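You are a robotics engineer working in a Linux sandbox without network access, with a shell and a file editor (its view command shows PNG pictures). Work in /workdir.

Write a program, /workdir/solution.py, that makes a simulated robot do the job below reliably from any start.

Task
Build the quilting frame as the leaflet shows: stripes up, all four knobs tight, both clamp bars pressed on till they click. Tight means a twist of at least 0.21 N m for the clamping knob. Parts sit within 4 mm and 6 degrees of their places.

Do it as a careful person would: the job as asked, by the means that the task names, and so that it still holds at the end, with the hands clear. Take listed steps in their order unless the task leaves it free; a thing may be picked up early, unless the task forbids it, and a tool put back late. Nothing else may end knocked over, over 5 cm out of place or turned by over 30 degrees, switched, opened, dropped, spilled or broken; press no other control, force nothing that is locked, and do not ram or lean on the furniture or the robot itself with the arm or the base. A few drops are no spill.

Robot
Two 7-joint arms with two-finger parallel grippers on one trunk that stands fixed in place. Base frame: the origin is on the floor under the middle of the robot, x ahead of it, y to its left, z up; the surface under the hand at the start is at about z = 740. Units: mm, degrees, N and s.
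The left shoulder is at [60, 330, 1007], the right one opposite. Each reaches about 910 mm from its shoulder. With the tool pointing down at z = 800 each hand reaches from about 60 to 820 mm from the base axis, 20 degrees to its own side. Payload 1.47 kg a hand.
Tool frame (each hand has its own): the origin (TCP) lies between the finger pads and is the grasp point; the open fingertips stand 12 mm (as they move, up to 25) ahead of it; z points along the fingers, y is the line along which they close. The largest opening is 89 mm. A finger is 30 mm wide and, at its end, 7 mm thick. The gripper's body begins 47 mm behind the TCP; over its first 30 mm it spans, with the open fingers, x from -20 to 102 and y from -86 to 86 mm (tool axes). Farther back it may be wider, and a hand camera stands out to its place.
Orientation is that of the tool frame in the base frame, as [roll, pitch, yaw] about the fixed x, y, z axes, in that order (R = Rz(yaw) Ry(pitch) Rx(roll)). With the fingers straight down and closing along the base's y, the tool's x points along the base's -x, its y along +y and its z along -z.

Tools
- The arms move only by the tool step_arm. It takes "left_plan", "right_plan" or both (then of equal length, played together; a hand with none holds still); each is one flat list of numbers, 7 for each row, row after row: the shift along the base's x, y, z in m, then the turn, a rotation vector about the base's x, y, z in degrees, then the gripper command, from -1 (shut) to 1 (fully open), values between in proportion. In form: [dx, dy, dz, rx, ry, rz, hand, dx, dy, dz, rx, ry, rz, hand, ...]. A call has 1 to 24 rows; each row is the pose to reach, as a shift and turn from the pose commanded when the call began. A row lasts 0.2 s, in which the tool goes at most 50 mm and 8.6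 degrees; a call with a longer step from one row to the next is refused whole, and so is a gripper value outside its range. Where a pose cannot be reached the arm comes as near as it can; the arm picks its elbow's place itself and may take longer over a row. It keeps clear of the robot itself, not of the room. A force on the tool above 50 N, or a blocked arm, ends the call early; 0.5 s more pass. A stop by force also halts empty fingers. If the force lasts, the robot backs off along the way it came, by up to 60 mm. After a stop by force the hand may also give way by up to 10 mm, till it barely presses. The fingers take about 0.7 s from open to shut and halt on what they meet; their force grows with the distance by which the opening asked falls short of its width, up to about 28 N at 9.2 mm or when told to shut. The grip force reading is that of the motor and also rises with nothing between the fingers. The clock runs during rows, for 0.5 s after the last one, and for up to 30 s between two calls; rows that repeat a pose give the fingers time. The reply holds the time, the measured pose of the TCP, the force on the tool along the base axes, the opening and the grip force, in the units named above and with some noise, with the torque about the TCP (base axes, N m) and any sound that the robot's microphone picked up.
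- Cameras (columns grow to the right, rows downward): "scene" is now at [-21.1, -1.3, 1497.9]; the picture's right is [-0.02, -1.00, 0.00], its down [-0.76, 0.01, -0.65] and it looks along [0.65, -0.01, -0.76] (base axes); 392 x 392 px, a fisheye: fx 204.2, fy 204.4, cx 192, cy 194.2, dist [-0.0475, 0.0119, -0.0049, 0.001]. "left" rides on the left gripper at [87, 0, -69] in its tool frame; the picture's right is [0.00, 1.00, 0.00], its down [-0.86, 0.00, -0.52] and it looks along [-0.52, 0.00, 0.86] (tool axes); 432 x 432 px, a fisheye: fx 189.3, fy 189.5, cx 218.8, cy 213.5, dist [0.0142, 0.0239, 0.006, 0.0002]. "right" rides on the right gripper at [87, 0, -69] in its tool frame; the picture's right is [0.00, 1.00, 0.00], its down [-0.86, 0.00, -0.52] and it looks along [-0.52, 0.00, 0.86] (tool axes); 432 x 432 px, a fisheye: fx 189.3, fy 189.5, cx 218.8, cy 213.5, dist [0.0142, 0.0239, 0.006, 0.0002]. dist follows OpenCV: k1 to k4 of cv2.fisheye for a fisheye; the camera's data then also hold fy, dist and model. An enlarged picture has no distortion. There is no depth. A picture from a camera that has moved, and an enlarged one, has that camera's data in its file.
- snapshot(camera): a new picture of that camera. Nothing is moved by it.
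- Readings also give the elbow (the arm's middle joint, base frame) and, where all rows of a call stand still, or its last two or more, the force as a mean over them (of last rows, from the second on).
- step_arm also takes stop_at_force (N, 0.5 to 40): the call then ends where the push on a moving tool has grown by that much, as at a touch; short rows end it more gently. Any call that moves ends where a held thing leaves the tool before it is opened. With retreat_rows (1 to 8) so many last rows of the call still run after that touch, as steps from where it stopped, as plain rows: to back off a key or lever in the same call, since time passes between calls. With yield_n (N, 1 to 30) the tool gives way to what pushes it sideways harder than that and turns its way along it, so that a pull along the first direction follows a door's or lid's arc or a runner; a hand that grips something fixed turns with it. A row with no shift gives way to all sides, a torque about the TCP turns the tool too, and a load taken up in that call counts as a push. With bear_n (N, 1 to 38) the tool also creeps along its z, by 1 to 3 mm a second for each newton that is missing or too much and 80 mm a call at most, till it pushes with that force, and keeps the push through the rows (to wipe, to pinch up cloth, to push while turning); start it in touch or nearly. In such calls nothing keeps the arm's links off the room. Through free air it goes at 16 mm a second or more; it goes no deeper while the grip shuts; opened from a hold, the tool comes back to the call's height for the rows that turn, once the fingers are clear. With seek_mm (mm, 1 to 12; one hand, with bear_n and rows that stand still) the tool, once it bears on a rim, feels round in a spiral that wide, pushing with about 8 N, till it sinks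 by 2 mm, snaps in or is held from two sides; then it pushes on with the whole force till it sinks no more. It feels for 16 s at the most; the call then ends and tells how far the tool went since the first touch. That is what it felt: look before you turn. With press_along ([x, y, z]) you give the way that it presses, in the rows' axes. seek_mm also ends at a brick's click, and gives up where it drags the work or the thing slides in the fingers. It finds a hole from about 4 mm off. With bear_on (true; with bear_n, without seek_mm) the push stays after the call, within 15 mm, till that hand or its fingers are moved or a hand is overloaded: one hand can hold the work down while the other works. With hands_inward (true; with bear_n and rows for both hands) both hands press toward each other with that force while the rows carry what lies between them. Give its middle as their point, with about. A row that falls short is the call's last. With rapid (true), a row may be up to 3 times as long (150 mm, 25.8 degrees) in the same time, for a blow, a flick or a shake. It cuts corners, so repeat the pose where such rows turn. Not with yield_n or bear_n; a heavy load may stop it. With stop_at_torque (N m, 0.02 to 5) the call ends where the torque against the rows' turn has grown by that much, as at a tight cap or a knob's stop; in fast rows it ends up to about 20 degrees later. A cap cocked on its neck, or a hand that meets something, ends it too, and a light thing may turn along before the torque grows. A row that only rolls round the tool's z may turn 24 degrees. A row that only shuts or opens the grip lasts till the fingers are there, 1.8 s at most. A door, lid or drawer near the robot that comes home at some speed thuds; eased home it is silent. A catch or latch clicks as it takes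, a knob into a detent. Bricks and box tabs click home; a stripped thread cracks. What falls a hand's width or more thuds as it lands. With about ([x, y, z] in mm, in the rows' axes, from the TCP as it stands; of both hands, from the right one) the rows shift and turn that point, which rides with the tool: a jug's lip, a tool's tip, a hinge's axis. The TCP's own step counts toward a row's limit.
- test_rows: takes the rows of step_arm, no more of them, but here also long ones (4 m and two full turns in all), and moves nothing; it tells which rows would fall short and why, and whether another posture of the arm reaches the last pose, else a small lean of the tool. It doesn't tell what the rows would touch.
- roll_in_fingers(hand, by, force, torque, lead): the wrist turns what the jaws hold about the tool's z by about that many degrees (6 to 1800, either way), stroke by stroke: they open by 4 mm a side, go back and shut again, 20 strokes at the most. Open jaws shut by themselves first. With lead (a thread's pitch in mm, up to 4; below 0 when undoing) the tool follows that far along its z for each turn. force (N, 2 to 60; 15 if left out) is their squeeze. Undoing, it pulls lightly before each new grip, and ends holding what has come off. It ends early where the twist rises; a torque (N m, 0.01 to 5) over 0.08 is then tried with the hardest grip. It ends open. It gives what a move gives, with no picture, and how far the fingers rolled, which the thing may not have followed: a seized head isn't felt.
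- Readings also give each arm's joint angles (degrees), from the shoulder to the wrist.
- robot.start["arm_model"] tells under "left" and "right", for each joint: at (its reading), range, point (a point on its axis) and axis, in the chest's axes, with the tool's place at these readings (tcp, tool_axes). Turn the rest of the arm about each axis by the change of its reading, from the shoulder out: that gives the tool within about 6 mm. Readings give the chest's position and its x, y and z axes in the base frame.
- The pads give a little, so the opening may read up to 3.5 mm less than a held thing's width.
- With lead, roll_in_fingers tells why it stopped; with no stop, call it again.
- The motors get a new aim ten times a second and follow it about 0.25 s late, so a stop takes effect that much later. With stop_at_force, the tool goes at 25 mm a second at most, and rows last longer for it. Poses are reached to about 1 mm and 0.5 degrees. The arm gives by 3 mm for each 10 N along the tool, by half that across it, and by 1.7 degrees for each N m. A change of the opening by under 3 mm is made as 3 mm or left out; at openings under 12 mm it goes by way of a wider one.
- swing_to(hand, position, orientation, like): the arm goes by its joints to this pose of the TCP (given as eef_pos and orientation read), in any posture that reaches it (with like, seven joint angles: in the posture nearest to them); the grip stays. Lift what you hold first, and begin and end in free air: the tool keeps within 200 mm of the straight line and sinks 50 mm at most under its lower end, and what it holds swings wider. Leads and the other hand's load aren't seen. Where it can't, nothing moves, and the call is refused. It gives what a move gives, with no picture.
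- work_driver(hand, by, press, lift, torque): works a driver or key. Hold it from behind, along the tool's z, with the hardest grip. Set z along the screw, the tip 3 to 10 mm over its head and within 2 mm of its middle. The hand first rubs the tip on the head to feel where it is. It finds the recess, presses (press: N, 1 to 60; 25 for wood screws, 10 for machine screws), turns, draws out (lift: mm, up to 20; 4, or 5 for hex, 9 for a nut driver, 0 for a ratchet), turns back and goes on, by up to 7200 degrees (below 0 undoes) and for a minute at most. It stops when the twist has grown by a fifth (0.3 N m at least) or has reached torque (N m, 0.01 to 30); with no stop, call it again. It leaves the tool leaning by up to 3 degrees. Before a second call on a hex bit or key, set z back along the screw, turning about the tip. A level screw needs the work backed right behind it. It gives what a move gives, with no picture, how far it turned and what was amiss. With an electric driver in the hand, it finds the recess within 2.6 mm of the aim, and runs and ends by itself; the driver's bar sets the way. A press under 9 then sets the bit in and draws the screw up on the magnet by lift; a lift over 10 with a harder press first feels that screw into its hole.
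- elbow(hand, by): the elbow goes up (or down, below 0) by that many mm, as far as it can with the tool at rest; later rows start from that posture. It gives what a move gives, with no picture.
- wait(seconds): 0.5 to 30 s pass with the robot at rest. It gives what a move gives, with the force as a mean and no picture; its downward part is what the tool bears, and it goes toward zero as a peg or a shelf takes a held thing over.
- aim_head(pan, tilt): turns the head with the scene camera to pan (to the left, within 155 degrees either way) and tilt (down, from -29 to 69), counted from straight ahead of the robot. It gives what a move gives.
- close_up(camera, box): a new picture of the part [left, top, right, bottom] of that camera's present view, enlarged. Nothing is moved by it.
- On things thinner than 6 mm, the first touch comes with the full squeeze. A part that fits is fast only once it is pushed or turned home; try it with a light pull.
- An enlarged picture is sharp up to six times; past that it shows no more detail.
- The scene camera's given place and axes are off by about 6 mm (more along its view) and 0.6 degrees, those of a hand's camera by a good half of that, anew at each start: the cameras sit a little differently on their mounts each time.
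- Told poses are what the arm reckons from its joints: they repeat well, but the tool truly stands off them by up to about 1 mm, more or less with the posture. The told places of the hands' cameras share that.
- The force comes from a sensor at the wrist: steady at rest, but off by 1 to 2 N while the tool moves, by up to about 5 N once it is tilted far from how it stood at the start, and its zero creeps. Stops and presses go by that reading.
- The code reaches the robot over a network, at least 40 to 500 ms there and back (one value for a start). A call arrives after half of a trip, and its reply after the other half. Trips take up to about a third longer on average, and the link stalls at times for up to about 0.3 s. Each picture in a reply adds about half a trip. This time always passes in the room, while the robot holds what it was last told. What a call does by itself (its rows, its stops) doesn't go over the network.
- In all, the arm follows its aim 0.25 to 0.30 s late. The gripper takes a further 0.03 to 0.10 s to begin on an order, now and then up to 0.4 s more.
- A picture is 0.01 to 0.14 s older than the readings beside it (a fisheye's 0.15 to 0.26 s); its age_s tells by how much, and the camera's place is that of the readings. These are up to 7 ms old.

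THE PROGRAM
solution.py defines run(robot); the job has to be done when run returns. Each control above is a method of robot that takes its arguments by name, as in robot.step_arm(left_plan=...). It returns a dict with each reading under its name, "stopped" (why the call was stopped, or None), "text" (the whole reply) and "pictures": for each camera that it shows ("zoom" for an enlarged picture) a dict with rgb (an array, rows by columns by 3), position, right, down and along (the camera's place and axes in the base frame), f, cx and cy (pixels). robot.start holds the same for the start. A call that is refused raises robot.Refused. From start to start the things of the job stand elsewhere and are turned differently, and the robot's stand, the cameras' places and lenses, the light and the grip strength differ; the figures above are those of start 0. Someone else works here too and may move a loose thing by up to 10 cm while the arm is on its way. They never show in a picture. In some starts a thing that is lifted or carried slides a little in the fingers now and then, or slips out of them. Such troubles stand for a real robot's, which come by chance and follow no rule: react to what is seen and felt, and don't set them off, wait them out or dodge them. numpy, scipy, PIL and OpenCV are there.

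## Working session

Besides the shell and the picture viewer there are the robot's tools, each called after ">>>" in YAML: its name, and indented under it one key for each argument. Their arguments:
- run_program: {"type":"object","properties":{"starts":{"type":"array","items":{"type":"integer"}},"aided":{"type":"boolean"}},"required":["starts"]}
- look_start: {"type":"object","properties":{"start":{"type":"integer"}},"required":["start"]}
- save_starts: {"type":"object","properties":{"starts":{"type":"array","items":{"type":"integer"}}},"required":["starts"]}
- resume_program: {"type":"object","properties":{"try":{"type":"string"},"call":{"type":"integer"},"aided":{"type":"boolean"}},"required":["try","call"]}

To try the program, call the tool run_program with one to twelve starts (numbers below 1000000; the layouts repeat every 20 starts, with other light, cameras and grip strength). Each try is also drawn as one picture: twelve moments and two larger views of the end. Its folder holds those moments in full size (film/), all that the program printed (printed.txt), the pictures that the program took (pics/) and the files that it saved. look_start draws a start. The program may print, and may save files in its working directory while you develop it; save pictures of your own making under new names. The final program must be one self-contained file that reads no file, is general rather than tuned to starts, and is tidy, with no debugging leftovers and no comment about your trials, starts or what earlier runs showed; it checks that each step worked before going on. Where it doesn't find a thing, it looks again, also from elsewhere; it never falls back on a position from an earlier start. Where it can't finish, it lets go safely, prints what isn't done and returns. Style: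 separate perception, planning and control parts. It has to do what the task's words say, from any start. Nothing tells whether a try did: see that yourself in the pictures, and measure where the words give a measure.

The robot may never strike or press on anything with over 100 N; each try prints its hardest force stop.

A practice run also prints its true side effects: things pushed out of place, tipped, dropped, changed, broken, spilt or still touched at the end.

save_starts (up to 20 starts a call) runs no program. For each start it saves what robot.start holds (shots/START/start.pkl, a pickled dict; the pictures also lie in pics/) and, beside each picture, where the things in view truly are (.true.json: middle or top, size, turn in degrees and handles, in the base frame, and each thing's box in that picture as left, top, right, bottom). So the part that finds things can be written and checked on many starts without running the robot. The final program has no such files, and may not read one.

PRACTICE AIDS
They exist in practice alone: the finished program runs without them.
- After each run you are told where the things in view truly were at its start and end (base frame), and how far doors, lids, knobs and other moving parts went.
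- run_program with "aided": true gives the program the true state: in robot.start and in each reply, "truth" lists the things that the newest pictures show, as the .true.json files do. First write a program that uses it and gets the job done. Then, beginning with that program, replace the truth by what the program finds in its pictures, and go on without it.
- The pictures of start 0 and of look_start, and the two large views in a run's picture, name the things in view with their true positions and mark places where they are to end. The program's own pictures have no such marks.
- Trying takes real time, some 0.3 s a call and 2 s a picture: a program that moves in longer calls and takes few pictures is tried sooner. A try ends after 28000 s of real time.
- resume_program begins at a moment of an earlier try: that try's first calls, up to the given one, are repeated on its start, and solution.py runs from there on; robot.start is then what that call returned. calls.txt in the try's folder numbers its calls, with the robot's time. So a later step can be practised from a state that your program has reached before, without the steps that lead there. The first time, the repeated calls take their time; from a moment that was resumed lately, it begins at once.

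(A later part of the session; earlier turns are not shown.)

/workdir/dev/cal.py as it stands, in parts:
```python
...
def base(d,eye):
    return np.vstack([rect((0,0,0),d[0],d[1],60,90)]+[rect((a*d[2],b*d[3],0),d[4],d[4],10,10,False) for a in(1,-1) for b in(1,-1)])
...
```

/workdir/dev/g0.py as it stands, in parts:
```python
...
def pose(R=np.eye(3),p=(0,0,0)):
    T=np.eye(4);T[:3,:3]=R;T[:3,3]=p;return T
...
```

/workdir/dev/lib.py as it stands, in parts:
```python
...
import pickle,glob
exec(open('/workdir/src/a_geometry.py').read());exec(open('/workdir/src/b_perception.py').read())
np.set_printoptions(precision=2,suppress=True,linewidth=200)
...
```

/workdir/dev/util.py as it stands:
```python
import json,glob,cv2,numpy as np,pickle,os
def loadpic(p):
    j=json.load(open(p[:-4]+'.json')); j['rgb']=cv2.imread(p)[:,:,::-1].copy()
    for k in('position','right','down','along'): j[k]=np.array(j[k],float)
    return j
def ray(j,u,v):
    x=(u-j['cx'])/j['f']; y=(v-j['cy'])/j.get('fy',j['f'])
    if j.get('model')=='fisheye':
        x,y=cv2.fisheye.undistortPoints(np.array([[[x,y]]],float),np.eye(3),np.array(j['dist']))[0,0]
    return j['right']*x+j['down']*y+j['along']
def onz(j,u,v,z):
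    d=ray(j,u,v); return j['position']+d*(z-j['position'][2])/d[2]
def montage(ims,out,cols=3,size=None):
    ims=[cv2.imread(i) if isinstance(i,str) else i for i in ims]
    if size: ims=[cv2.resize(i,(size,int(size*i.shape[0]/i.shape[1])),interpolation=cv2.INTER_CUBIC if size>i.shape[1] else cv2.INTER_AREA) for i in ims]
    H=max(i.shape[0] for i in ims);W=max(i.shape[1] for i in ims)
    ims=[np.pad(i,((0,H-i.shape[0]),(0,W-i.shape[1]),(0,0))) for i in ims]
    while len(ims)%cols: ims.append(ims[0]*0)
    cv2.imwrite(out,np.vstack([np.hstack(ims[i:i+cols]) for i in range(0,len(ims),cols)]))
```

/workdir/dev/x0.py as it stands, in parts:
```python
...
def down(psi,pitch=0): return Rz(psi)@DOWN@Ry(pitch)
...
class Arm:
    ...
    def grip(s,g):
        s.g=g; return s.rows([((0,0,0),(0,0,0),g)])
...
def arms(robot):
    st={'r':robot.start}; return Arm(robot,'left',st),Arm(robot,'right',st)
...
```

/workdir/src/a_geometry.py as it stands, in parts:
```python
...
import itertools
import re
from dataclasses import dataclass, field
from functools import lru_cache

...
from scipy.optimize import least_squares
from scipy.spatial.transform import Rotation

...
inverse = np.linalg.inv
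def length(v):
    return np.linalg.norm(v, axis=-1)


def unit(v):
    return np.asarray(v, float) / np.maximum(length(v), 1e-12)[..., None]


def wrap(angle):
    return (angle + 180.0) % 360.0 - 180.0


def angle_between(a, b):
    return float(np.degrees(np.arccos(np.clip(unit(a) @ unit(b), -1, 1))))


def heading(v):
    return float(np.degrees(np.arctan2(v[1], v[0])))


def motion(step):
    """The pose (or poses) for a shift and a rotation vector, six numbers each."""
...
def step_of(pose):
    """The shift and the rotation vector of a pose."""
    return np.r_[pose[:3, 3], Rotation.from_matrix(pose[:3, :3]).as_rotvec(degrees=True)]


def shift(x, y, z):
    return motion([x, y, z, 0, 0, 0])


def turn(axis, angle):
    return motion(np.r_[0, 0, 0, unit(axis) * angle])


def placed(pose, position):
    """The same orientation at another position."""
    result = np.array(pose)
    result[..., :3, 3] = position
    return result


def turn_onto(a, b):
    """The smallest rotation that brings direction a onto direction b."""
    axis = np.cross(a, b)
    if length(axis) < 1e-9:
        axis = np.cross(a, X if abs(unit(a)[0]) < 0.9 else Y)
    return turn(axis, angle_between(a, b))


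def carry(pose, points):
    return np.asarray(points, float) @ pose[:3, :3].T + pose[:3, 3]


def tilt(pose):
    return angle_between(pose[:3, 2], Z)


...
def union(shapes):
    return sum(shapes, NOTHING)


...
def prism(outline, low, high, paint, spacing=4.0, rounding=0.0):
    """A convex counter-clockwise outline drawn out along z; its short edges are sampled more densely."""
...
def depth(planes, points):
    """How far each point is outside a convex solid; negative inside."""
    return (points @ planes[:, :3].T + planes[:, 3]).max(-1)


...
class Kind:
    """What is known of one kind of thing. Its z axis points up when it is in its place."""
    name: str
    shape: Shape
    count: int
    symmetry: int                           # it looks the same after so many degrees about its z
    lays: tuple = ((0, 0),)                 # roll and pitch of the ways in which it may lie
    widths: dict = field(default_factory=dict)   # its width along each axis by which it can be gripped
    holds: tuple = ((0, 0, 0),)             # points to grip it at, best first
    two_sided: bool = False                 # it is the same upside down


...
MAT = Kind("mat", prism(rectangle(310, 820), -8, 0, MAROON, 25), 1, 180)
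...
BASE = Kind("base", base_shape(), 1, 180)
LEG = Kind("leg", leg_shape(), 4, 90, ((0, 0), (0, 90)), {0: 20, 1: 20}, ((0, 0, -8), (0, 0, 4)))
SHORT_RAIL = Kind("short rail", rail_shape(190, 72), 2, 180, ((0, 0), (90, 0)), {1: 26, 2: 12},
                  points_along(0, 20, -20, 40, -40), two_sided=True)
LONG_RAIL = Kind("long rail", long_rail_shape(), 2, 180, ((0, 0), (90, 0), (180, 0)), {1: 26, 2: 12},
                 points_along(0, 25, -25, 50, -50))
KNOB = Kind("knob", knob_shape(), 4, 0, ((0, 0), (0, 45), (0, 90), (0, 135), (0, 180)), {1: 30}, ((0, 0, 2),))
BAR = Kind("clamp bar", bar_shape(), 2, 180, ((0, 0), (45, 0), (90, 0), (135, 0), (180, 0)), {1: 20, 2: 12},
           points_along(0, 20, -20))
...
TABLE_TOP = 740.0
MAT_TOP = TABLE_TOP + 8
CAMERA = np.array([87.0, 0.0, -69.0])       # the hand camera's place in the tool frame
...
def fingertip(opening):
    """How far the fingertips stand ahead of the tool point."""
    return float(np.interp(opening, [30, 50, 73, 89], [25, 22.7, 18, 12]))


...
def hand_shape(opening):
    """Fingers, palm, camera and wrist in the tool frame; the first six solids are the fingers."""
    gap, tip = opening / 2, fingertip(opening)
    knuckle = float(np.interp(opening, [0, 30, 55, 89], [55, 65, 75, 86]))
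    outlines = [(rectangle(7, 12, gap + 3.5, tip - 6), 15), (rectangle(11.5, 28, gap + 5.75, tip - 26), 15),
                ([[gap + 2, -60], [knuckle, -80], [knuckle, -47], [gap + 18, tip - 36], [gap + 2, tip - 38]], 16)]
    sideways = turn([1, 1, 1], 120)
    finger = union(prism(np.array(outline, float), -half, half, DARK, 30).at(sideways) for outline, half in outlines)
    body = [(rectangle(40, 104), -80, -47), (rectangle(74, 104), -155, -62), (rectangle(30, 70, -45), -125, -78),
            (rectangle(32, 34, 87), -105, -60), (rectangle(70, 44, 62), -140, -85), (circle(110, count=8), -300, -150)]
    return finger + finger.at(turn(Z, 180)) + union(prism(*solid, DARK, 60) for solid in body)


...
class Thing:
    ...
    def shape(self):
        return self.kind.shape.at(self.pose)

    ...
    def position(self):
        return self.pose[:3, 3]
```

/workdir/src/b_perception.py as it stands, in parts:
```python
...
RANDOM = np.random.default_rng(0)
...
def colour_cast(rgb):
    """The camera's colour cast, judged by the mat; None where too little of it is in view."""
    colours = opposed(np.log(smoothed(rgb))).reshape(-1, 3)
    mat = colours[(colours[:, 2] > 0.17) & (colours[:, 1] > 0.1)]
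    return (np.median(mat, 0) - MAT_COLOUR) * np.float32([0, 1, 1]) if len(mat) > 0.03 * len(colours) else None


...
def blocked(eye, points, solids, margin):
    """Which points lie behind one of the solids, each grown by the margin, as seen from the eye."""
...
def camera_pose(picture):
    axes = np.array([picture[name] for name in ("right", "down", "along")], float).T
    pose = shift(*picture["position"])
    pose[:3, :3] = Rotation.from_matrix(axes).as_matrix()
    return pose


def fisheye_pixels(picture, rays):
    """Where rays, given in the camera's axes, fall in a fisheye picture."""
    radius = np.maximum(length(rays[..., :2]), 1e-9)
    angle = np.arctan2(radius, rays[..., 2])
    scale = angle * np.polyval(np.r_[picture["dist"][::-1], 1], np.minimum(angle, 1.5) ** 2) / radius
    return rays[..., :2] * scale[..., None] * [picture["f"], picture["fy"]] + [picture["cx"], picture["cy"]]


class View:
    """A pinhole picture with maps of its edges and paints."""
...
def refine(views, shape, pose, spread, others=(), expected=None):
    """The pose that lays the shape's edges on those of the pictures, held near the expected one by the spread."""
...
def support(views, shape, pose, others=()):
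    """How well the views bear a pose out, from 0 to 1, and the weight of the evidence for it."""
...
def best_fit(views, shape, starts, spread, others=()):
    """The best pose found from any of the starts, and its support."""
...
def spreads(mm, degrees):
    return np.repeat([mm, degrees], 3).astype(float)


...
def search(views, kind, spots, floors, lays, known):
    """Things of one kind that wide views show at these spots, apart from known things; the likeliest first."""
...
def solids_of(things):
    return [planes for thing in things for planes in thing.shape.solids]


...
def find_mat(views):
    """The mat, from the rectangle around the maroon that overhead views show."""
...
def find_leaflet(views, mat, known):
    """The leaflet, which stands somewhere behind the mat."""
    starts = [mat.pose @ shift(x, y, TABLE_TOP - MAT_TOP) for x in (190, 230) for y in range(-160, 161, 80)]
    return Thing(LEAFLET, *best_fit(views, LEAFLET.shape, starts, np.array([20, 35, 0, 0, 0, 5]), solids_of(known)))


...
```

```bash
cd /workdir; cat > src/c_planning.py <<'E'

# ======================================================================================
# Planning: the frame, free room, grasps and ways
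# ======================================================================================

SIDES = {"left": 1, "right": -1}
DOWN = turn(Y, 180)                 # the tool pointing down, its camera toward the robot
WRIST_RANGE = 160.0                 # how far the last joint is turned either way
HALF_TABLE = 590.0                  # the hands stay this near to the middle of the mat
LOOKING_OPENING = 50.0


@dataclass(eq=False)
class Slot:
    """The place of one part, in the base's own axes."""
    kind: Kind
    seat: np.ndarray
    entry: float        # how far above its seat the part first meets its guide
    guide: Shape        # what it goes into or onto
    filled: bool = False


def frame_slots():
    """All places, in the order of the leaflet."""
    def legs(xs, ys):
        return union(LEG.shape.at(shift(x, y, 49)) for x in xs for y in ys)

    xs, ys, lengthwise = (-72, 72), (-115, 115), turn(Z, 90)
    rails = {x: shift(x, 0, 88) @ lengthwise for x in xs}
    return ([Slot(LEG, shift(x, y, 49), 16, BASE.shape) for x in xs for y in ys]
            + [Slot(SHORT_RAIL, shift(0, y, 76), 34, legs(xs, [y])) for y in ys]
            + [Slot(LONG_RAIL, rails[x], 22, legs([x], ys)) for x in xs]
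            + [Slot(KNOB, shift(x, y, 102.5), 10, legs([x], [y])) for x in xs for y in ys]
            + [Slot(BAR, shift(0, 0, 12) @ rails[x], 8, LONG_RAIL.shape.at(rails[x])) for x in xs])


class Scene:
    """What is known of the table: the frame so far, the loose parts and the things around them."""

    def __init__(self, base):
        self.base, self.mat = base, Thing(MAT, placed(base.pose, [*base.position[:2], MAT_TOP]))
        self.slots, self.loose, self.props = frame_slots(), [], []

    def seat(self, slot):
        return self.base.pose @ slot.seat

    def open_slots(self, kind):
        return [slot for slot in self.slots if slot.kind is kind and not slot.filled]

    def frame(self):
        """The base with the parts fitted so far, in its own axes."""
        return BASE.shape + union(slot.kind.shape.at(slot.seat) for slot in self.slots if slot.filled)

    def things(self, but=None):
        fitted = [Thing(slot.kind, self.seat(slot)) for slot in self.slots if slot.filled]
        return [thing for thing in [self.base] + fitted + self.props + self.loose if thing is not but]

    def rise(self, slot, pose):
        """How far the highest end of a part is above its seat in the slot."""
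        local = inverse(self.seat(slot)) @ pose
        ends = slot.kind.shape.points * [1, 1, 0]
        return carry(local, ends)[:, 2].max() if slot.kind is not KNOB else local[2, 3]

    def slot_around(self, part):
        """The open slot that a part has already entered, if any."""
        for slot in self.open_slots(part.kind):
            offset = part.position - self.seat(slot)[:3, 3]
            askew = abs(part.pose[:3, 0] @ self.seat(slot)[:3, 1]) if part.kind.symmetry == 180 else 0
            if length(offset[:2]) < 4 and offset[2] < slot.entry and tilt(part.pose) < 10 and askew < 0.05:
                return slot
        return None


def cloud(points, margin):
    """Points, each with the room that it needs."""
    return np.c_[points, np.broadcast_to(margin, len(points))]


@lru_cache(maxsize=None)
def hand_cloud(opening, closed):
    """The hand as it closes from one opening to another; the fingertips may come nearest to things."""
    points = hand_shape(opening).points + (fingertip(closed) - fingertip(opening)) * Z
    return cloud(points, np.interp(fingertip(closed) - points[:, 2], [0, 6, 40, 80], [0.8, 2.5, 4, 7]))


class Room:
    """What the hand and its load have to keep clear of."""

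    def __init__(self, scene, but=None):
        shapes = [thing.shape for thing in scene.things(but) + [scene.mat]]
        self.solids = [shape.solids for shape in shapes]
        self.low, self.high = (np.array([end(shape.points, 0) for shape in shapes]) for end in (np.min, np.max))
        self.middle = scene.mat.position[1]

    def clear(self, pose, body, spare=0.0):
        points, margin = carry(pose, body[:, :3]), body[:, 3] + spare
        if (points[:, 2] - margin).min() < TABLE_TOP or abs(points[:, 1] - self.middle).max() > HALF_TABLE:
            return False
        most = margin.max()
        near = (self.low < points.max(0) + most).all(1) & (self.high > points.min(0) - most).all(1)
        for index in np.flatnonzero(near):
            close = np.flatnonzero(points[:, 2] < self.high[index, 2] + most)
            close = close[((points[close] > self.low[index] - most) & (points[close] < self.high[index] + most)).all(1)]
            if any((depth(planes, points[close]) < margin[close]).any() for planes in self.solids[index]):
                return False
        return True

    def open_to(self, pose, body):
        """Whether the hand fits at a pose and can come to it from above."""
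        return self.clear(pose, body) and all(self.clear(raised(backed(pose, 25), up), body) for up in (0, 35, 70))


def raised(pose, mm):
    return shift(0, 0, mm) @ pose


def backed(tool, mm):
    return tool @ shift(0, 0, -mm)


def lean(tool):
    return angle_between(tool[:3, 2], -Z)


def tool_pose(position, yaw, leaning=(0, 0, 0)):
    return motion(np.r_[position, leaning]) @ turn(Z, yaw) @ DOWN


def coordinates(tool):
    """A tool pose as position, lean from straight down (a rotation vector) and yaw."""
    leaning = turn_onto(-Z, tool[:3, 2])
    return np.r_[tool[:3, 3], step_of(leaning)[3:], heading(-(leaning.T @ tool)[:3, 0])]


def line(start, end, mm=45.0):
    """Tool poses from one set of coordinates to another, one for each row, easing off at both ends."""
    change = end - start
    count = int(np.ceil(max(length(change[:3]) / mm, (length(change[3:6]) + abs(change[6])) / 8) - 1e-3))
    shares = np.r_[np.arange(0.5, count), count, count] / count if count else []
    return [tool_pose(point[:3], point[6], point[3:6]) for point in start + np.outer(shares, change)]


def straight(start, goal, mm=45.0):
    first, last = coordinates(start), coordinates(goal)
    last[6] = first[6] + wrap(last[6] - first[6])
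    return line(first, last, mm)


def posture(side, tools):
    """About how far the wrist is from the shoulder, and the last joint's angle, at a tool pose (or poses)."""
    axis = tools[..., :3, 2]
    flange = tools[..., :3, 3] - 247 * axis - [60, 330 * SIDES[side], 1007]
    forearm = unit(flange * [1, 1, 0]) - 0.3 * Z
    outward = unit(forearm - axis * (forearm * axis).sum(-1, keepdims=True))
    angle = np.arctan2((outward * tools[..., :3, 1]).sum(-1), (outward * tools[..., :3, 0]).sum(-1))
    return length(flange - 76 * outward), SIDES[side] * np.degrees(angle)


def strain(side, tool):
    """How awkward a tool pose is for an arm; infinite out of reach."""
    stretch = posture(side, raised(tool, 40))[0]
    return np.inf if stretch > 640 else (lean(tool) / 20) ** 2 + max(stretch - 560, 220 - stretch, 0) / 25


def wrist_cost(side, tool, wanted=0.0):
    angle = posture(side, tool)[1]
    return abs(angle - wanted) / 150 + max(abs(angle) - WRIST_RANGE + 15, 0) / 5


def wrist_angles(side, wrist, path):
    """The last joint's angle along a path that begins with it at about the given one."""
    angles = np.unwrap(posture(side, np.array(path))[1], period=360)
    return angles + 360 * np.round((wrist - angles[0]) / 360)


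def routes(side, wrist, start, goal, body, room):
    """Ways up, across and down at the lowest clear height; the one that suits the wrist best comes first."""
    def at(point, height):
        return np.r_[point[:2], height, point[3:]]

    def cost(end):
        angles = wrist_angles(side, wrist, [start] + line(first, end))
        return abs(end[6] - first[6]) + 20 * max(abs(angles[-1]) - WRIST_RANGE, 0)

    first, last = coordinates(start), coordinates(goal)
    ends = [np.r_[last[:6], first[6] + wrap(last[6] - first[6]) + full] for full in (0, -360, 360)]
    for last in sorted(ends, key=cost)[:2]:
        for height in max(first[2], last[2]) + np.arange(0, 260, 20):
            across = line(at(first, height), at(last, height))
            if all(room.clear(pose, body, 12) for pose in across):
                yield line(first, at(first, height)) + across + line(at(last, height), last)
                break


def parking_pose(scene, side):
    sign = SIDES[side]
    return tool_pose([330, sign * np.clip(sign * scene.mat.position[1] + 470, 400, 600), 1060], sign * 90)


def camera_at(position, yaw, leaning=(0, 0, 0)):
    """The tool pose that puts the hand's camera at a position."""
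    return tool_pose(position, yaw, leaning) @ shift(*-CAMERA)


def outward_yaw(side, position):
    """The yaw at which the wrist is in the middle of its range."""
    return heading(position - [60, 330 * SIDES[side], 0]) + 180


def look_pairs(scene, side, part, yaw):
    """Pairs of tool poses, side by side above a part, from which the camera sees it; the best first."""
    room, body = Room(scene), hand_cloud(LOOKING_OPENING, LOOKING_OPENING)
    points, others = part.shape.skin[:, 0], solids_of(scene.things(part))
    height = max(part.position[2] + 130, points[:, 2].max() + 90)

    def pose_and_cost(extra, aside):
        for up in range(0, 160, 20):
            tool = tool_pose([*part.position[:2], height + up], yaw + extra) @ shift(0, aside, 0)
            if room.clear(tool, body, 14):
                hidden = blocked(carry(tool, CAMERA), points, others, -1).mean()
                return tool, strain(side, tool) + wrist_cost(side, tool) + 10 * hidden + up / 50
        return None, np.inf

    pairs = []
    for extra, dislike in ((0, 0), (180, 3), (90, 5), (-90, 5)):
        options = [pose_and_cost(extra, aside) for aside in (-100, -50, 0, 50, 100)]
        pairs += [(dislike + abs(index - 1) + first[1] + second[1], [first[0], second[0]])
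                  for index, (first, second) in enumerate(zip(options, options[2:]))]
    return [pair for cost, pair in sorted(pairs, key=lambda pair: pair[0]) if cost < np.inf]


@dataclass
class Grasp:
    cost: float
    tool: np.ndarray
    width: int
    opening: int

    @property
    def body(self):
        return hand_cloud(self.opening, self.width)


def closing_lines(part):
    """Directions along which the fingers can close on a part, each with a cost."""
    axes = part.pose[:3, :3].T
    if part.kind is KNOB:
        upright = abs(axes[2, 2]) > 0.985
        across = [turn(Z, yaw)[:3, 0] for yaw in range(0, 180, 15)] if upright else [axes[2]]
        return [(unit(np.cross(direction, Z)), 0) for direction in across]
    lines = []
    for axis in axes[list(part.kind.grip_axes)]:
        slant = abs(90 - angle_between(axis, Z))
        lines += [(axis, 0)] * (slant < 50) + [(unit(axis * [1, 1, 0]), slant / 5)] * (3 < slant < 55)
    return lines


def grasps(side, part):
    """Ways to take a part, the best first; those that leave the tool upright once the part is are liked."""
    found, points = [], part.shape.points
    for closing, cost in closing_lines(part):
        steepest = unit(closing * closing[2] - Z)
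        square = -np.degrees(np.arcsin(np.cross(closing, steepest) @ part.pose[:3, 2]))
        pitches = {0, -15, 15, -30, 30, -45, 45, -55, 55, round(square) * (abs(square) < 25)}
        for pitch, sign in itertools.product(sorted(pitches), (1, -1)):
            tool, axis = np.eye(4), turn(closing, pitch)[:3, :3] @ steepest
            tool[:3, :3] = np.c_[np.cross(sign * closing, axis), sign * closing, axis]
            askew = min(angle_between(axis, -part.pose[:3, 2]), 180)
            for rank, hold in enumerate(carry(part.pose, part.kind.holds)):
                width = int(round(np.ptp(points[length(points - hold) < 19] @ closing)))
                at_hold = backed(placed(tool, hold), fingertip(width))
                price = (cost + rank + strain(side, at_hold) + wrist_cost(side, at_hold)
                         + (askew / 20) ** 2 + min(askew, 20) / 5)
                found += [Grasp(price + shallow + narrow, backed(at_hold, -bite), width, width + 2 * gap)
                          for bite, shallow in ((4.5, 0), (2.5, 1.5), (0.5, 4))
                          for gap, narrow in ((9, 0), (5, 1.2), (3, 6))]
    return sorted((grasp for grasp in found if grasp.cost < np.inf), key=lambda grasp: grasp.cost)


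@dataclass
class Release:
    """Where the tool lets a part go: in a slot, or on a spot from which to take it again."""
    cost: float
    tool: np.ndarray
    opening: int
    slot: Slot | None = None


def roomy_opening(room, tool, width):
    """The widest useful opening for which the hand has room at a pose, or None."""
    return next((width + 2 * gap for gap in (9, 5) if room.open_to(tool, hand_cloud(width + 2 * gap, width))), None)


def insertions(scene, room, side, load, width, slot):
    """Ways to put a held part (its pose is in the tool frame) into its slot, the best first."""
    is_knob = load.kind is KNOB
    tools = [scene.seat(slot) @ turn(Z, yaw) @ inverse(load.pose) for yaw in range(0, 360, load.kind.symmetry or 15)]
    if lean(tools[0]) > (10 if is_knob else 22):
        return
    costs = [strain(side, raised(tool, slot.entry)) + wrist_cost(side, tool, SIDES[side] * 145 * is_knob) for tool in tools]
    for index in np.argsort(costs)[:4]:
        opening = costs[index] < np.inf and roomy_opening(room, raised(tools[index], 2), width)
        if opening:
            yield Release(costs[index], tools[index], opening, slot)


def free_spots(scene, part):
    """Spots of the mat that both arms reach, well away from other things and near to the part."""
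    taken = np.concatenate([thing.shape.points for thing in scene.things(part)])
    distance = KDTree(taken[taken[:, 2] < 900, :2])
    spots = carry(scene.mat.pose, [[x, y, 0] for x in range(-125, 126, 25) for y in range(-375, 376, 25)])
    costs = [max(strain(side, tool_pose(spot + 30 * Z, 0)) for side in SIDES) + length(spot - part.position) / 150
             + max(75 - distance.query(spot[:2])[0], 0) / 5 for spot in spots]
    best = []
    for index in np.argsort(costs):
        if len(best) < 8 and all(length(spots[index] - other) > 60 for other, _ in best):
            best.append((spots[index], costs[index]))
    return best


def trestles(scene, kind):
    """Places where a long part can lie across two fitted rails, with room for a finger under it."""
    if kind is BAR and not scene.open_slots(LONG_RAIL):
        top = 94 + 12 * (len(scene.open_slots(BAR)) < 2)
        return [scene.base.pose @ shift(0, y, top) for y in (-40, 0, 40)]
    if kind is LONG_RAIL and not scene.open_slots(SHORT_RAIL):
        return [scene.base.pose @ shift(x, 0, 82) @ turn(Z, 90) for x in (-20, 0, 20)]
    return []


def set_downs(scene, room, side, load, width, spots):
    """Ways to lay a held part down, as nearly upright as the hand has room for."""
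    kind, body = load.kind, cloud(load.kind.shape.points, 9)
    upright = placed(inverse(load.pose), 0)
    toward = np.cross(upright[:3, 2], -Z) if 1 < lean(upright) < 179 else X
    if kind.symmetry == 180 and lean(upright) > 120:
        toward = X * np.sign(toward[0] or 1)
    for remaining in np.arange(0, lean(upright) + 10, 10):
        attitude = turn(toward, remaining)
        if lean(attitude @ upright) > 80:
            continue
        heights = carry(attitude, body[:, :3])[:, 2]
        places = [(cost, shift(*spot - heights.min() * Z) @ turn(Z, yaw)) for spot, cost in spots for yaw in range(0, 360, 30)]
        places += [(0, trestle @ shift(0, 0, -heights[abs(body[:, 0]) > 60].min()) @ turn(Z, yaw))
                   for trestle in trestles(scene, kind) for yaw in (0, 180)]
        tools = np.array([place @ attitude @ inverse(load.pose) for _, place in places])
        fits = [(carry(tool, hand_cloud(width + 10, width)[::7, :3])[:, 2].min() > MAT_TOP) for tool in tools[[0, -1]]]
        if not any(fits):
            continue
        costs = [cost + strain(side, tool) + wrist_cost(side, tool) for (cost, _), tool in zip(places, tools)]
        count = 0
        for index in np.argsort(costs):
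            tool = raised(tools[index], 1.5)
            opening = costs[index] < np.inf and count < 4 and roomy_opening(room, tool, width)
            if opening and room.clear(raised(tool, 10) @ load.pose, body):
                count += 1
                yield Release(20 + remaining + costs[index], tool, opening)


def releases(scene, room, side, load, width, slot, spots):
    """Ways to get rid of a held part: into the slot if that can be done, else down for a new grip."""
    direct = insertions(scene, room, side, load, width, slot) if slot else ()
    return itertools.chain(direct, set_downs(scene, room, side, load, width, spots))


def plan_moves(scene, side, part, slot, count):
    """Some grasps that the hand has room for, each with a release; the best first."""
    room, spots, plans, tried = Room(scene, part), free_spots(scene, part), [], set()
    for grasp in grasps(side, part):
        key = tuple(np.round(grasp.tool[:3, :3], 2).ravel())
        if key in tried or not room.open_to(grasp.tool, grasp.body):
            continue
        tried.add(key)
        load = Thing(part.kind, inverse(grasp.tool) @ part.pose)
        options = releases(scene, room, side, load, grasp.width, slot, spots)
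        plans += [(grasp, release) for release in itertools.islice(options, 2)]
        if len(tried) >= count:
            break
    return sorted(plans, key=lambda plan: plan[0].cost + plan[1].cost)


def next_task(scene, kind, setbacks):
    """Which arm takes which loose part to which slot, so that the other parts of the kind go well too."""
    def above(position):
        return tool_pose(position + 40 * Z, 0)

    def option(part, slot):
        seat = scene.seat(slot)[:3, 3]
        return min((min(strain(side, above(part.position)), 200) + min(strain(side, above(seat)), 30)
                    + length(seat - part.position) / 100 - SIDES[side] * (seat + part.position)[1] / 1000
                    + 6 * setbacks[part, side], side) for side in SIDES)

    def urgency(pair):
        part = pair[0]
        return part.position[2] < 830, tilt(part.pose) < 25, option(*pair)

    parts, slots = [part for part in scene.loose if part.kind is kind], scene.open_slots(kind)
    pairings = [list(zip(parts, order)) for order in itertools.permutations(slots)]
    part, slot = min(min(pairings, key=lambda pairs: sum(option(*pair)[0] for pair in pairs)), key=urgency)
    return option(part, slot)[1], part, slot
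E
python3 - <<'E'
import re
p='/workdir/src/a_geometry.py';s=open(p).read()
s=s.replace('''import re
from dataclasses import dataclass, field
''','''from collections import Counter
from dataclasses import dataclass
''').replace("from scipy.spatial.transform","from scipy.spatial import KDTree\nfrom scipy.spatial.transform")
s=s.replace("    widths: dict = field(default_factory=dict)   # its width along each axis by which it can be gripped\n","    grip_axes: tuple = ()                   # the axes along which the fingers can close on it\n")
s=s.replace("{0: 20, 1: 20}","(0, 1)").replace("{1: 26, 2: 12}","(1, 2)").replace("{1: 30}","()").replace("{1: 20, 2: 12}","(1, 2)")
s=s.replace("DARK, 30).at(sideways)","DARK, 2.5).at(sideways)").replace("prism(*solid, DARK, 60)","prism(*solid, DARK, 6.5)")
open(p,'w').write(s)
E
cd dev; python3 - <<'E'
from lib import *
print(len(hand_shape(50).points), len(hand_shape(50).edges))
E
```

```text
3768 1002
```

```bash
cd /workdir; cat >> src/b_perception.py <<'E'


def tiles(pixels, pad, side):
    """One or two square boxes of a picture that cover these pixels."""
    longer = pixels[:, np.ptp(pixels, axis=0).argmax()]
    first = longer <= (longer.min() + longer.max()) / 2
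    for group in [pixels[first], pixels[~first]] if np.ptp(longer) > 170 else [pixels]:
        half = np.clip(np.ptp(group, axis=0).max() / 2 + pad, 36, 130)
        middle = np.clip((group.min(0) + group.max(0)) / 2, half, side - 1 - half)
        yield [int(value) for value in (*(middle - half), *(middle + half))]


def levelled(pose):
    return placed(turn_onto(pose[:3, 2], Z) @ pose, pose[:3, 3])


def displacement(shape, first, second):
    """How far the farthest point of a shape moves from one pose to another."""
    return length(carry(first, shape.points) - carry(second, shape.points)).max()


def fit_resting(views, thing, others):
    """The exact pose of a loose part; one that is nearly level on the mat or the table is taken to be so."""
    shape = thing.kind.shape
    pose = refine(views, shape, thing.pose, spreads(1.5, 2), others)
    if thing.kind.two_sided and pose[2, 2] < 0:
        pose = pose @ turn(X, 180)
    level = levelled(pose)
    bottom = carry(level, shape.points)[:, 2].min()
    for floor in (MAT_TOP, TABLE_TOP):
        if displacement(shape, pose, level) < 2.5 and abs(bottom - floor) < 3.5:
            return refine(views, shape, shift(0, 0, floor - bottom) @ level, np.array([2, 2, 0.2, 0.1, 0.1, 3]), others)
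    return pose


def fit_held(views, tool, load, others):
    """The pose in the tool frame of a part in the fingers, which may have slid or turned, and its support."""
    pads = shift(0, 0, 18)
    shape, start = load.kind.shape.at(inverse(pads) @ load.pose), tool @ pads
    pose = refine(views, shape, start, np.array([1.5, 1.0, 0.3, 1.0, 2.0, 1.0]), others)
    score, evidence = support(views, shape, pose, others)
    rolls = (0, 0, 0, -25, 25, -50, 50) if load.kind is BAR else (0, 0)
    wide = np.array([3, 1, 3, 8, 8, 2]) * [1 + 3 * (load.kind.symmetry == 180), 1, 1, 1, 1, 1]
    other, other_score = best_fit(views, shape, [start @ turn(X, roll) for roll in rolls], wide, others)
    if support(views, shape, other, others)[1] > evidence + 8:
        pose, score = other, other_score
    return inverse(tool) @ pose @ inverse(pads) @ load.pose, score
E
python3 - <<'E'
p='/workdir/src/c_planning.py';s=open(p).read()
s=s.replace('''    guide: Shape        # what it goes into or onto
''','''    stop: float         # how far above its seat it comes to rest before it is screwed or pressed home
    guide: Shape        # what it goes into or onto
''')
s=s.replace("49), 16, BASE","49), 16, 0, BASE").replace("76), 34, legs","76), 34, 0, legs").replace("rails[x], 22, legs","rails[x], 22, 0, legs").replace("102.5), 10, legs","102.5), 10, 7.5, legs").replace("rails[x], 8, LONG","rails[x], 8, 2, LONG")
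open(p,'w').write(s)
E
cat > src/d_control.py <<'E'

# ======================================================================================
# Control: the arms and the job
# ======================================================================================

ROWS_PER_CALL = 24
THREAD_PITCH = 1.25
TIGHT = 0.33                        # N m; the task asks for 0.21, and the reading is noisy
SETBACKS_PER_STEP = 12
SURE = 0.7                          # the support from which a fit is believed
AIMS = (0, 0), (0, 0), (1.2, 0), (-1.2, 0), (0, 1), (0, -1), (2.4, 0), (-2.4, 0)    # offsets along the tool's x and y


class Setback(Exception):
    """A step did not go as planned; it can be tried again after a new look."""


class Arm:
    """One arm with its gripper and its camera."""

    def __init__(self, robot, side, readings):
        self.robot, self.side, self.readings = robot, side, readings
        self.lens = robot.start["pictures"][side]
        self.mount, self.correction = inverse(self.pose) @ camera_pose(self.lens), np.eye(4)
        self.cast = None
        self.asked = self.opening       # the opening that the gripper is told
        self.load = None                # the part in the fingers, its pose in the tool frame
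        self.clicked = False

    def reading(self, name):
        return np.array(self.readings[f"{self.side}_{name}"], float)

    @property
    def pose(self):
        pose = shift(*self.reading("eef_pos"))
        pose[:3, :3] = Rotation.from_euler("xyz", self.reading("orientation"), degrees=True).as_matrix()
        return pose

    @property
    def opening(self):
        return float(self.reading("opening"))

    @property
    def wrist(self):
        return self.reading("joint angles")[-1]

    @property
    def holds_something(self):
        return self.asked == 0 and self.opening > 6

    @property
    def body(self):
        opening = round(max(self.asked, self.opening))
        return np.concatenate([hand_cloud(opening, opening)] + [cloud(self.load.shape.points, 3)] if self.load
                              else [hand_cloud(opening, opening)])

    def rows(self, origin, path):
        rows = [np.r_[(pose - origin)[:3, 3] / 1000, step_of(pose @ inverse(origin))[3:],
                      min(2 * self.asked / WIDE_OPEN - 1, 1)] for pose in path]
        return {f"{self.side}_plan": np.ravel(rows).tolist()}

    def reaches(self, path):
        if not path:
            return True
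        some = [path[index] for index in np.linspace(0, len(path) - 1, min(len(path), ROWS_PER_CALL)).astype(int)]
        try:
            return "every row is in reach" in self.robot.test_rows(**self.rows(self.pose, some))["text"]
        except self.robot.Refused:
            return False

    def follow(self, path, **options):
        """Moves along tool poses, one for each row; tells whether a stop that was asked for ended it."""
        path = [self.pose] + list(path)
        for first in range(0, len(path) - 1, ROWS_PER_CALL):
            reply = self.robot.step_arm(**self.rows(path[first], path[first + 1:][:ROWS_PER_CALL]), **options)
            self.readings.update(reply)
            self.clicked |= any(sound in reply["text"] for sound in ("snap", "click"))
            if self.load and not self.holds_something:
                raise Setback(f"the {self.load.kind.name} has left the fingers")
            if reply["stopped"]:
                if not options:
                    raise Setback(reply["stopped"])
                return True
        return False

    def move(self, goal, mm=25.0):
        self.follow(straight(self.pose, goal, mm))

    def settle(self, goal):
        """Takes out the last tenths of a millimetre."""
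        for _ in range(3):
            error = step_of(inverse(self.pose) @ goal)
            if length(error[:3]) < 0.2 and length(error[3:]) < 0.12:
                break
            self.move(goal)

    def feel(self, goal, force):
        """Goes straight to the goal, slowly at the end; tells whether a touch stopped it."""
        start = self.pose
        way = (start - goal)[:3, 3]
        near = shift(*way * min(10 / max(length(way), 1e-6), 1)) @ goal
        return self.follow(straight(start, near, 5)[:-1] + straight(near, goal, 2), stop_at_force=force)

    def grip(self, opening):
        self.asked = opening
        self.follow([self.pose])

    def roll(self, angle, step=20.0, about=(0, 0, 0), **options):
        """Turns about the tool's z through a point of the tool; clockwise it follows the thread down."""
        start, count = self.pose @ shift(*about), int(np.ceil(abs(angle) / step))
        path = [start @ motion([0, 0, max(part, 0) * THREAD_PITCH / 360, 0, 0, part]) @ shift(*-np.array(about))
                for part in np.linspace(0, angle, count + 1)[1:]]
        return self.follow(path, **options)

    def room_to_roll(self, direction):
        """How far the wrist can turn clockwise (1) or the other way (-1)."""
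        return max(WRIST_RANGE + direction * SIDES[self.side] * self.wrist, 0)

    def in_the_way(self, with_load=True):
        """The solids that hide a part of the camera's view."""
        solids = hand_shape(round(self.opening)).solids[:8] + (self.load.shape.solids if self.load and with_load else [])
        return [planes @ inverse(self.pose) for planes in solids]

    def overhead(self, picture=None):
        """A wide view of the table under the hand."""
        picture = picture or self.robot.snapshot(camera=self.side)["pictures"][self.side]
        if self.cast is None:
            self.cast = colour_cast(picture["rgb"])
        camera = camera_pose(picture) @ self.correction
        return View.overhead(picture, camera, 0 if self.cast is None else self.cast,
                             camera[:3, 3] - 60 * self.pose[:3, 0], self.in_the_way())

    def close_ups(self, points, pad=14, with_load=True):
        """Enlarged views of these points."""
        rays = carry(inverse(self.pose @ self.mount @ self.correction), points)
        rays = rays[unit(rays)[:, 2] > 0.57]
        boxes = tiles(fisheye_pixels(self.lens, rays), pad, len(self.lens["rgb"])) if len(rays) else []
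        pictures = [self.robot.close_up(camera=self.side, box=box)["pictures"]["zoom"] for box in boxes]
        return [View(picture["rgb"], 0 if self.cast is None else self.cast, camera_pose(picture) @ self.correction,
                     picture["f"], (picture["cx"], picture["cy"]), length(rays).mean(), self.in_the_way(with_load))
                for picture in pictures]


def table_spots(middle, reach):
    """A grid of places around a point."""
    return np.stack(np.meshgrid(*(np.arange(-r, r, 7.0) for r in reach)), -1).reshape(-1, 2) + middle[:2]


class Job:
    """Builds the frame part by part, with one arm at a time."""

    def __init__(self, robot):
        readings = dict(robot.start)
        self.robot = robot
        self.arms = {side: Arm(robot, side, readings) for side in SIDES}
        self.arm = self.arms["left"]
        self.scene = None
        self.setbacks = Counter()       # for each part and arm
        self.last_seen = {}             # for each kind, where a missing one was

    # ---- moving about ----

    def travel(self, goal, opening=None):
        arm = self.arm
        arm.asked = arm.asked if opening is None else opening
        for path in routes(arm.side, arm.wrist, arm.pose, goal, arm.body, Room(self.scene)):
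            if arm.reaches(path):
                arm.follow(path)
                return
        raise Setback("a pose is out of reach")

    def try_travel(self, goal, opening=None):
        try:
            self.travel(goal, opening)
        except Setback:
            if self.readings_show_trouble():
                raise
            return False
        return True

    def readings_show_trouble(self):
        return bool(self.arm.readings.get("stopped")) or bool(self.arm.load and not self.arm.holds_something)

    def use(self, side):
        """Puts one arm to work and parks the other."""
        for other in SIDES:
            if other != side:
                self.park(other)
        self.arm = self.arms[side]

    def park(self, side):
        self.arm, goal = self.arms[side], parking_pose(self.scene, side)
        if length((self.arm.pose - goal)[:3, 3]) > 60:
            self.travel(goal, LOOKING_OPENING)

    def can_do(self, stops, body, room):
        """Whether the arm reaches these poses in turn, coming to each from above."""
        arm, path = self.arm, [self.arm.pose]
        for stop in stops:
            wrist = wrist_angles(arm.side, arm.wrist, path)[-1]
            way = next(routes(arm.side, wrist, path[-1], backed(stop, 30), body, room), None)
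            if way is None:
                return False
            path += way + [stop, stop, backed(stop, 30)]
        return arm.reaches(path)

    # ---- looking ----

    def survey(self):
        """Finds the base, calibrates both cameras on it and then finds everything else."""
        self.find_base()
        views = []
        for side in SIDES:
            self.use(side)
            views += self.calibrate_camera()
        scene = self.scene
        scene.mat = find_mat(views) or scene.mat
        spots = table_spots(scene.mat.position + 25 * X, (240, 560))
        for kind in (LONG_RAIL, LEG, SHORT_RAIL, KNOB, BAR):
            found = search(views, kind, spots, [MAT_TOP - 2], kind.lays if kind in (KNOB, BAR) else kind.lays[:1], scene.things())
            scene.loose += [part for part in found[:kind.count] if part.score > 0.55]
        on_mat = table_spots(scene.mat.position, (155, 430))
        rests = search(views, REST, on_mat, [MAT_TOP], REST.lays, scene.things())
        scene.props += [rest for rest in rests[:REST.count] if rest.score > 0.55]
        scene.props.append(find_leaflet(views, scene.mat, scene.things()))

    def find_base(self):
        spots = table_spots(np.array([500, 0]), (250, 450))
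        views = [arm.overhead(arm.lens if self.scene is None else None) for arm in self.arms.values()]
        found = search(views, BASE, spots, [MAT_TOP], BASE.lays, [])
        self.scene = Scene(found[0] if found else Thing(BASE, shift(*spots.mean(0), MAT_TOP + 11)))
        if self.scene.base.score < 0.45:
            for side, sign in SIDES.items():
                self.arm = self.arms[side]
                self.travel(tool_pose([RANDOM.uniform(330, 480), sign * RANDOM.uniform(130, 280), 1080], 0))
            raise Setback("the base is not in view")
        self.scene.base.pose = placed(levelled(found[0].pose), [*found[0].position[:2], MAT_TOP + 11])

    def calibrate_camera(self):
        """Looks at the base from several sides to learn how the camera sits; gives wide views of this side."""
        arm, base, sign = self.arm, self.scene.base, SIDES[self.arm.side]
        close, wide = [], []
        for back, aside, height, yaw, roll in ((150, 130, 1040, 10, 0), (60, 10, 1040, 40, 0), (30, 170, 1010, 40, 30),
                                               (10, 40, 1040, 200, 0)):
            place = np.r_[base.position[:2] + [-back, sign * aside], height]
            if self.try_travel(camera_at(place, sign * yaw, -sign * roll * X), WIDE_OPEN):
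                close += arm.close_up_whole(base)
        return wide
E
```

```text
(no output)
```

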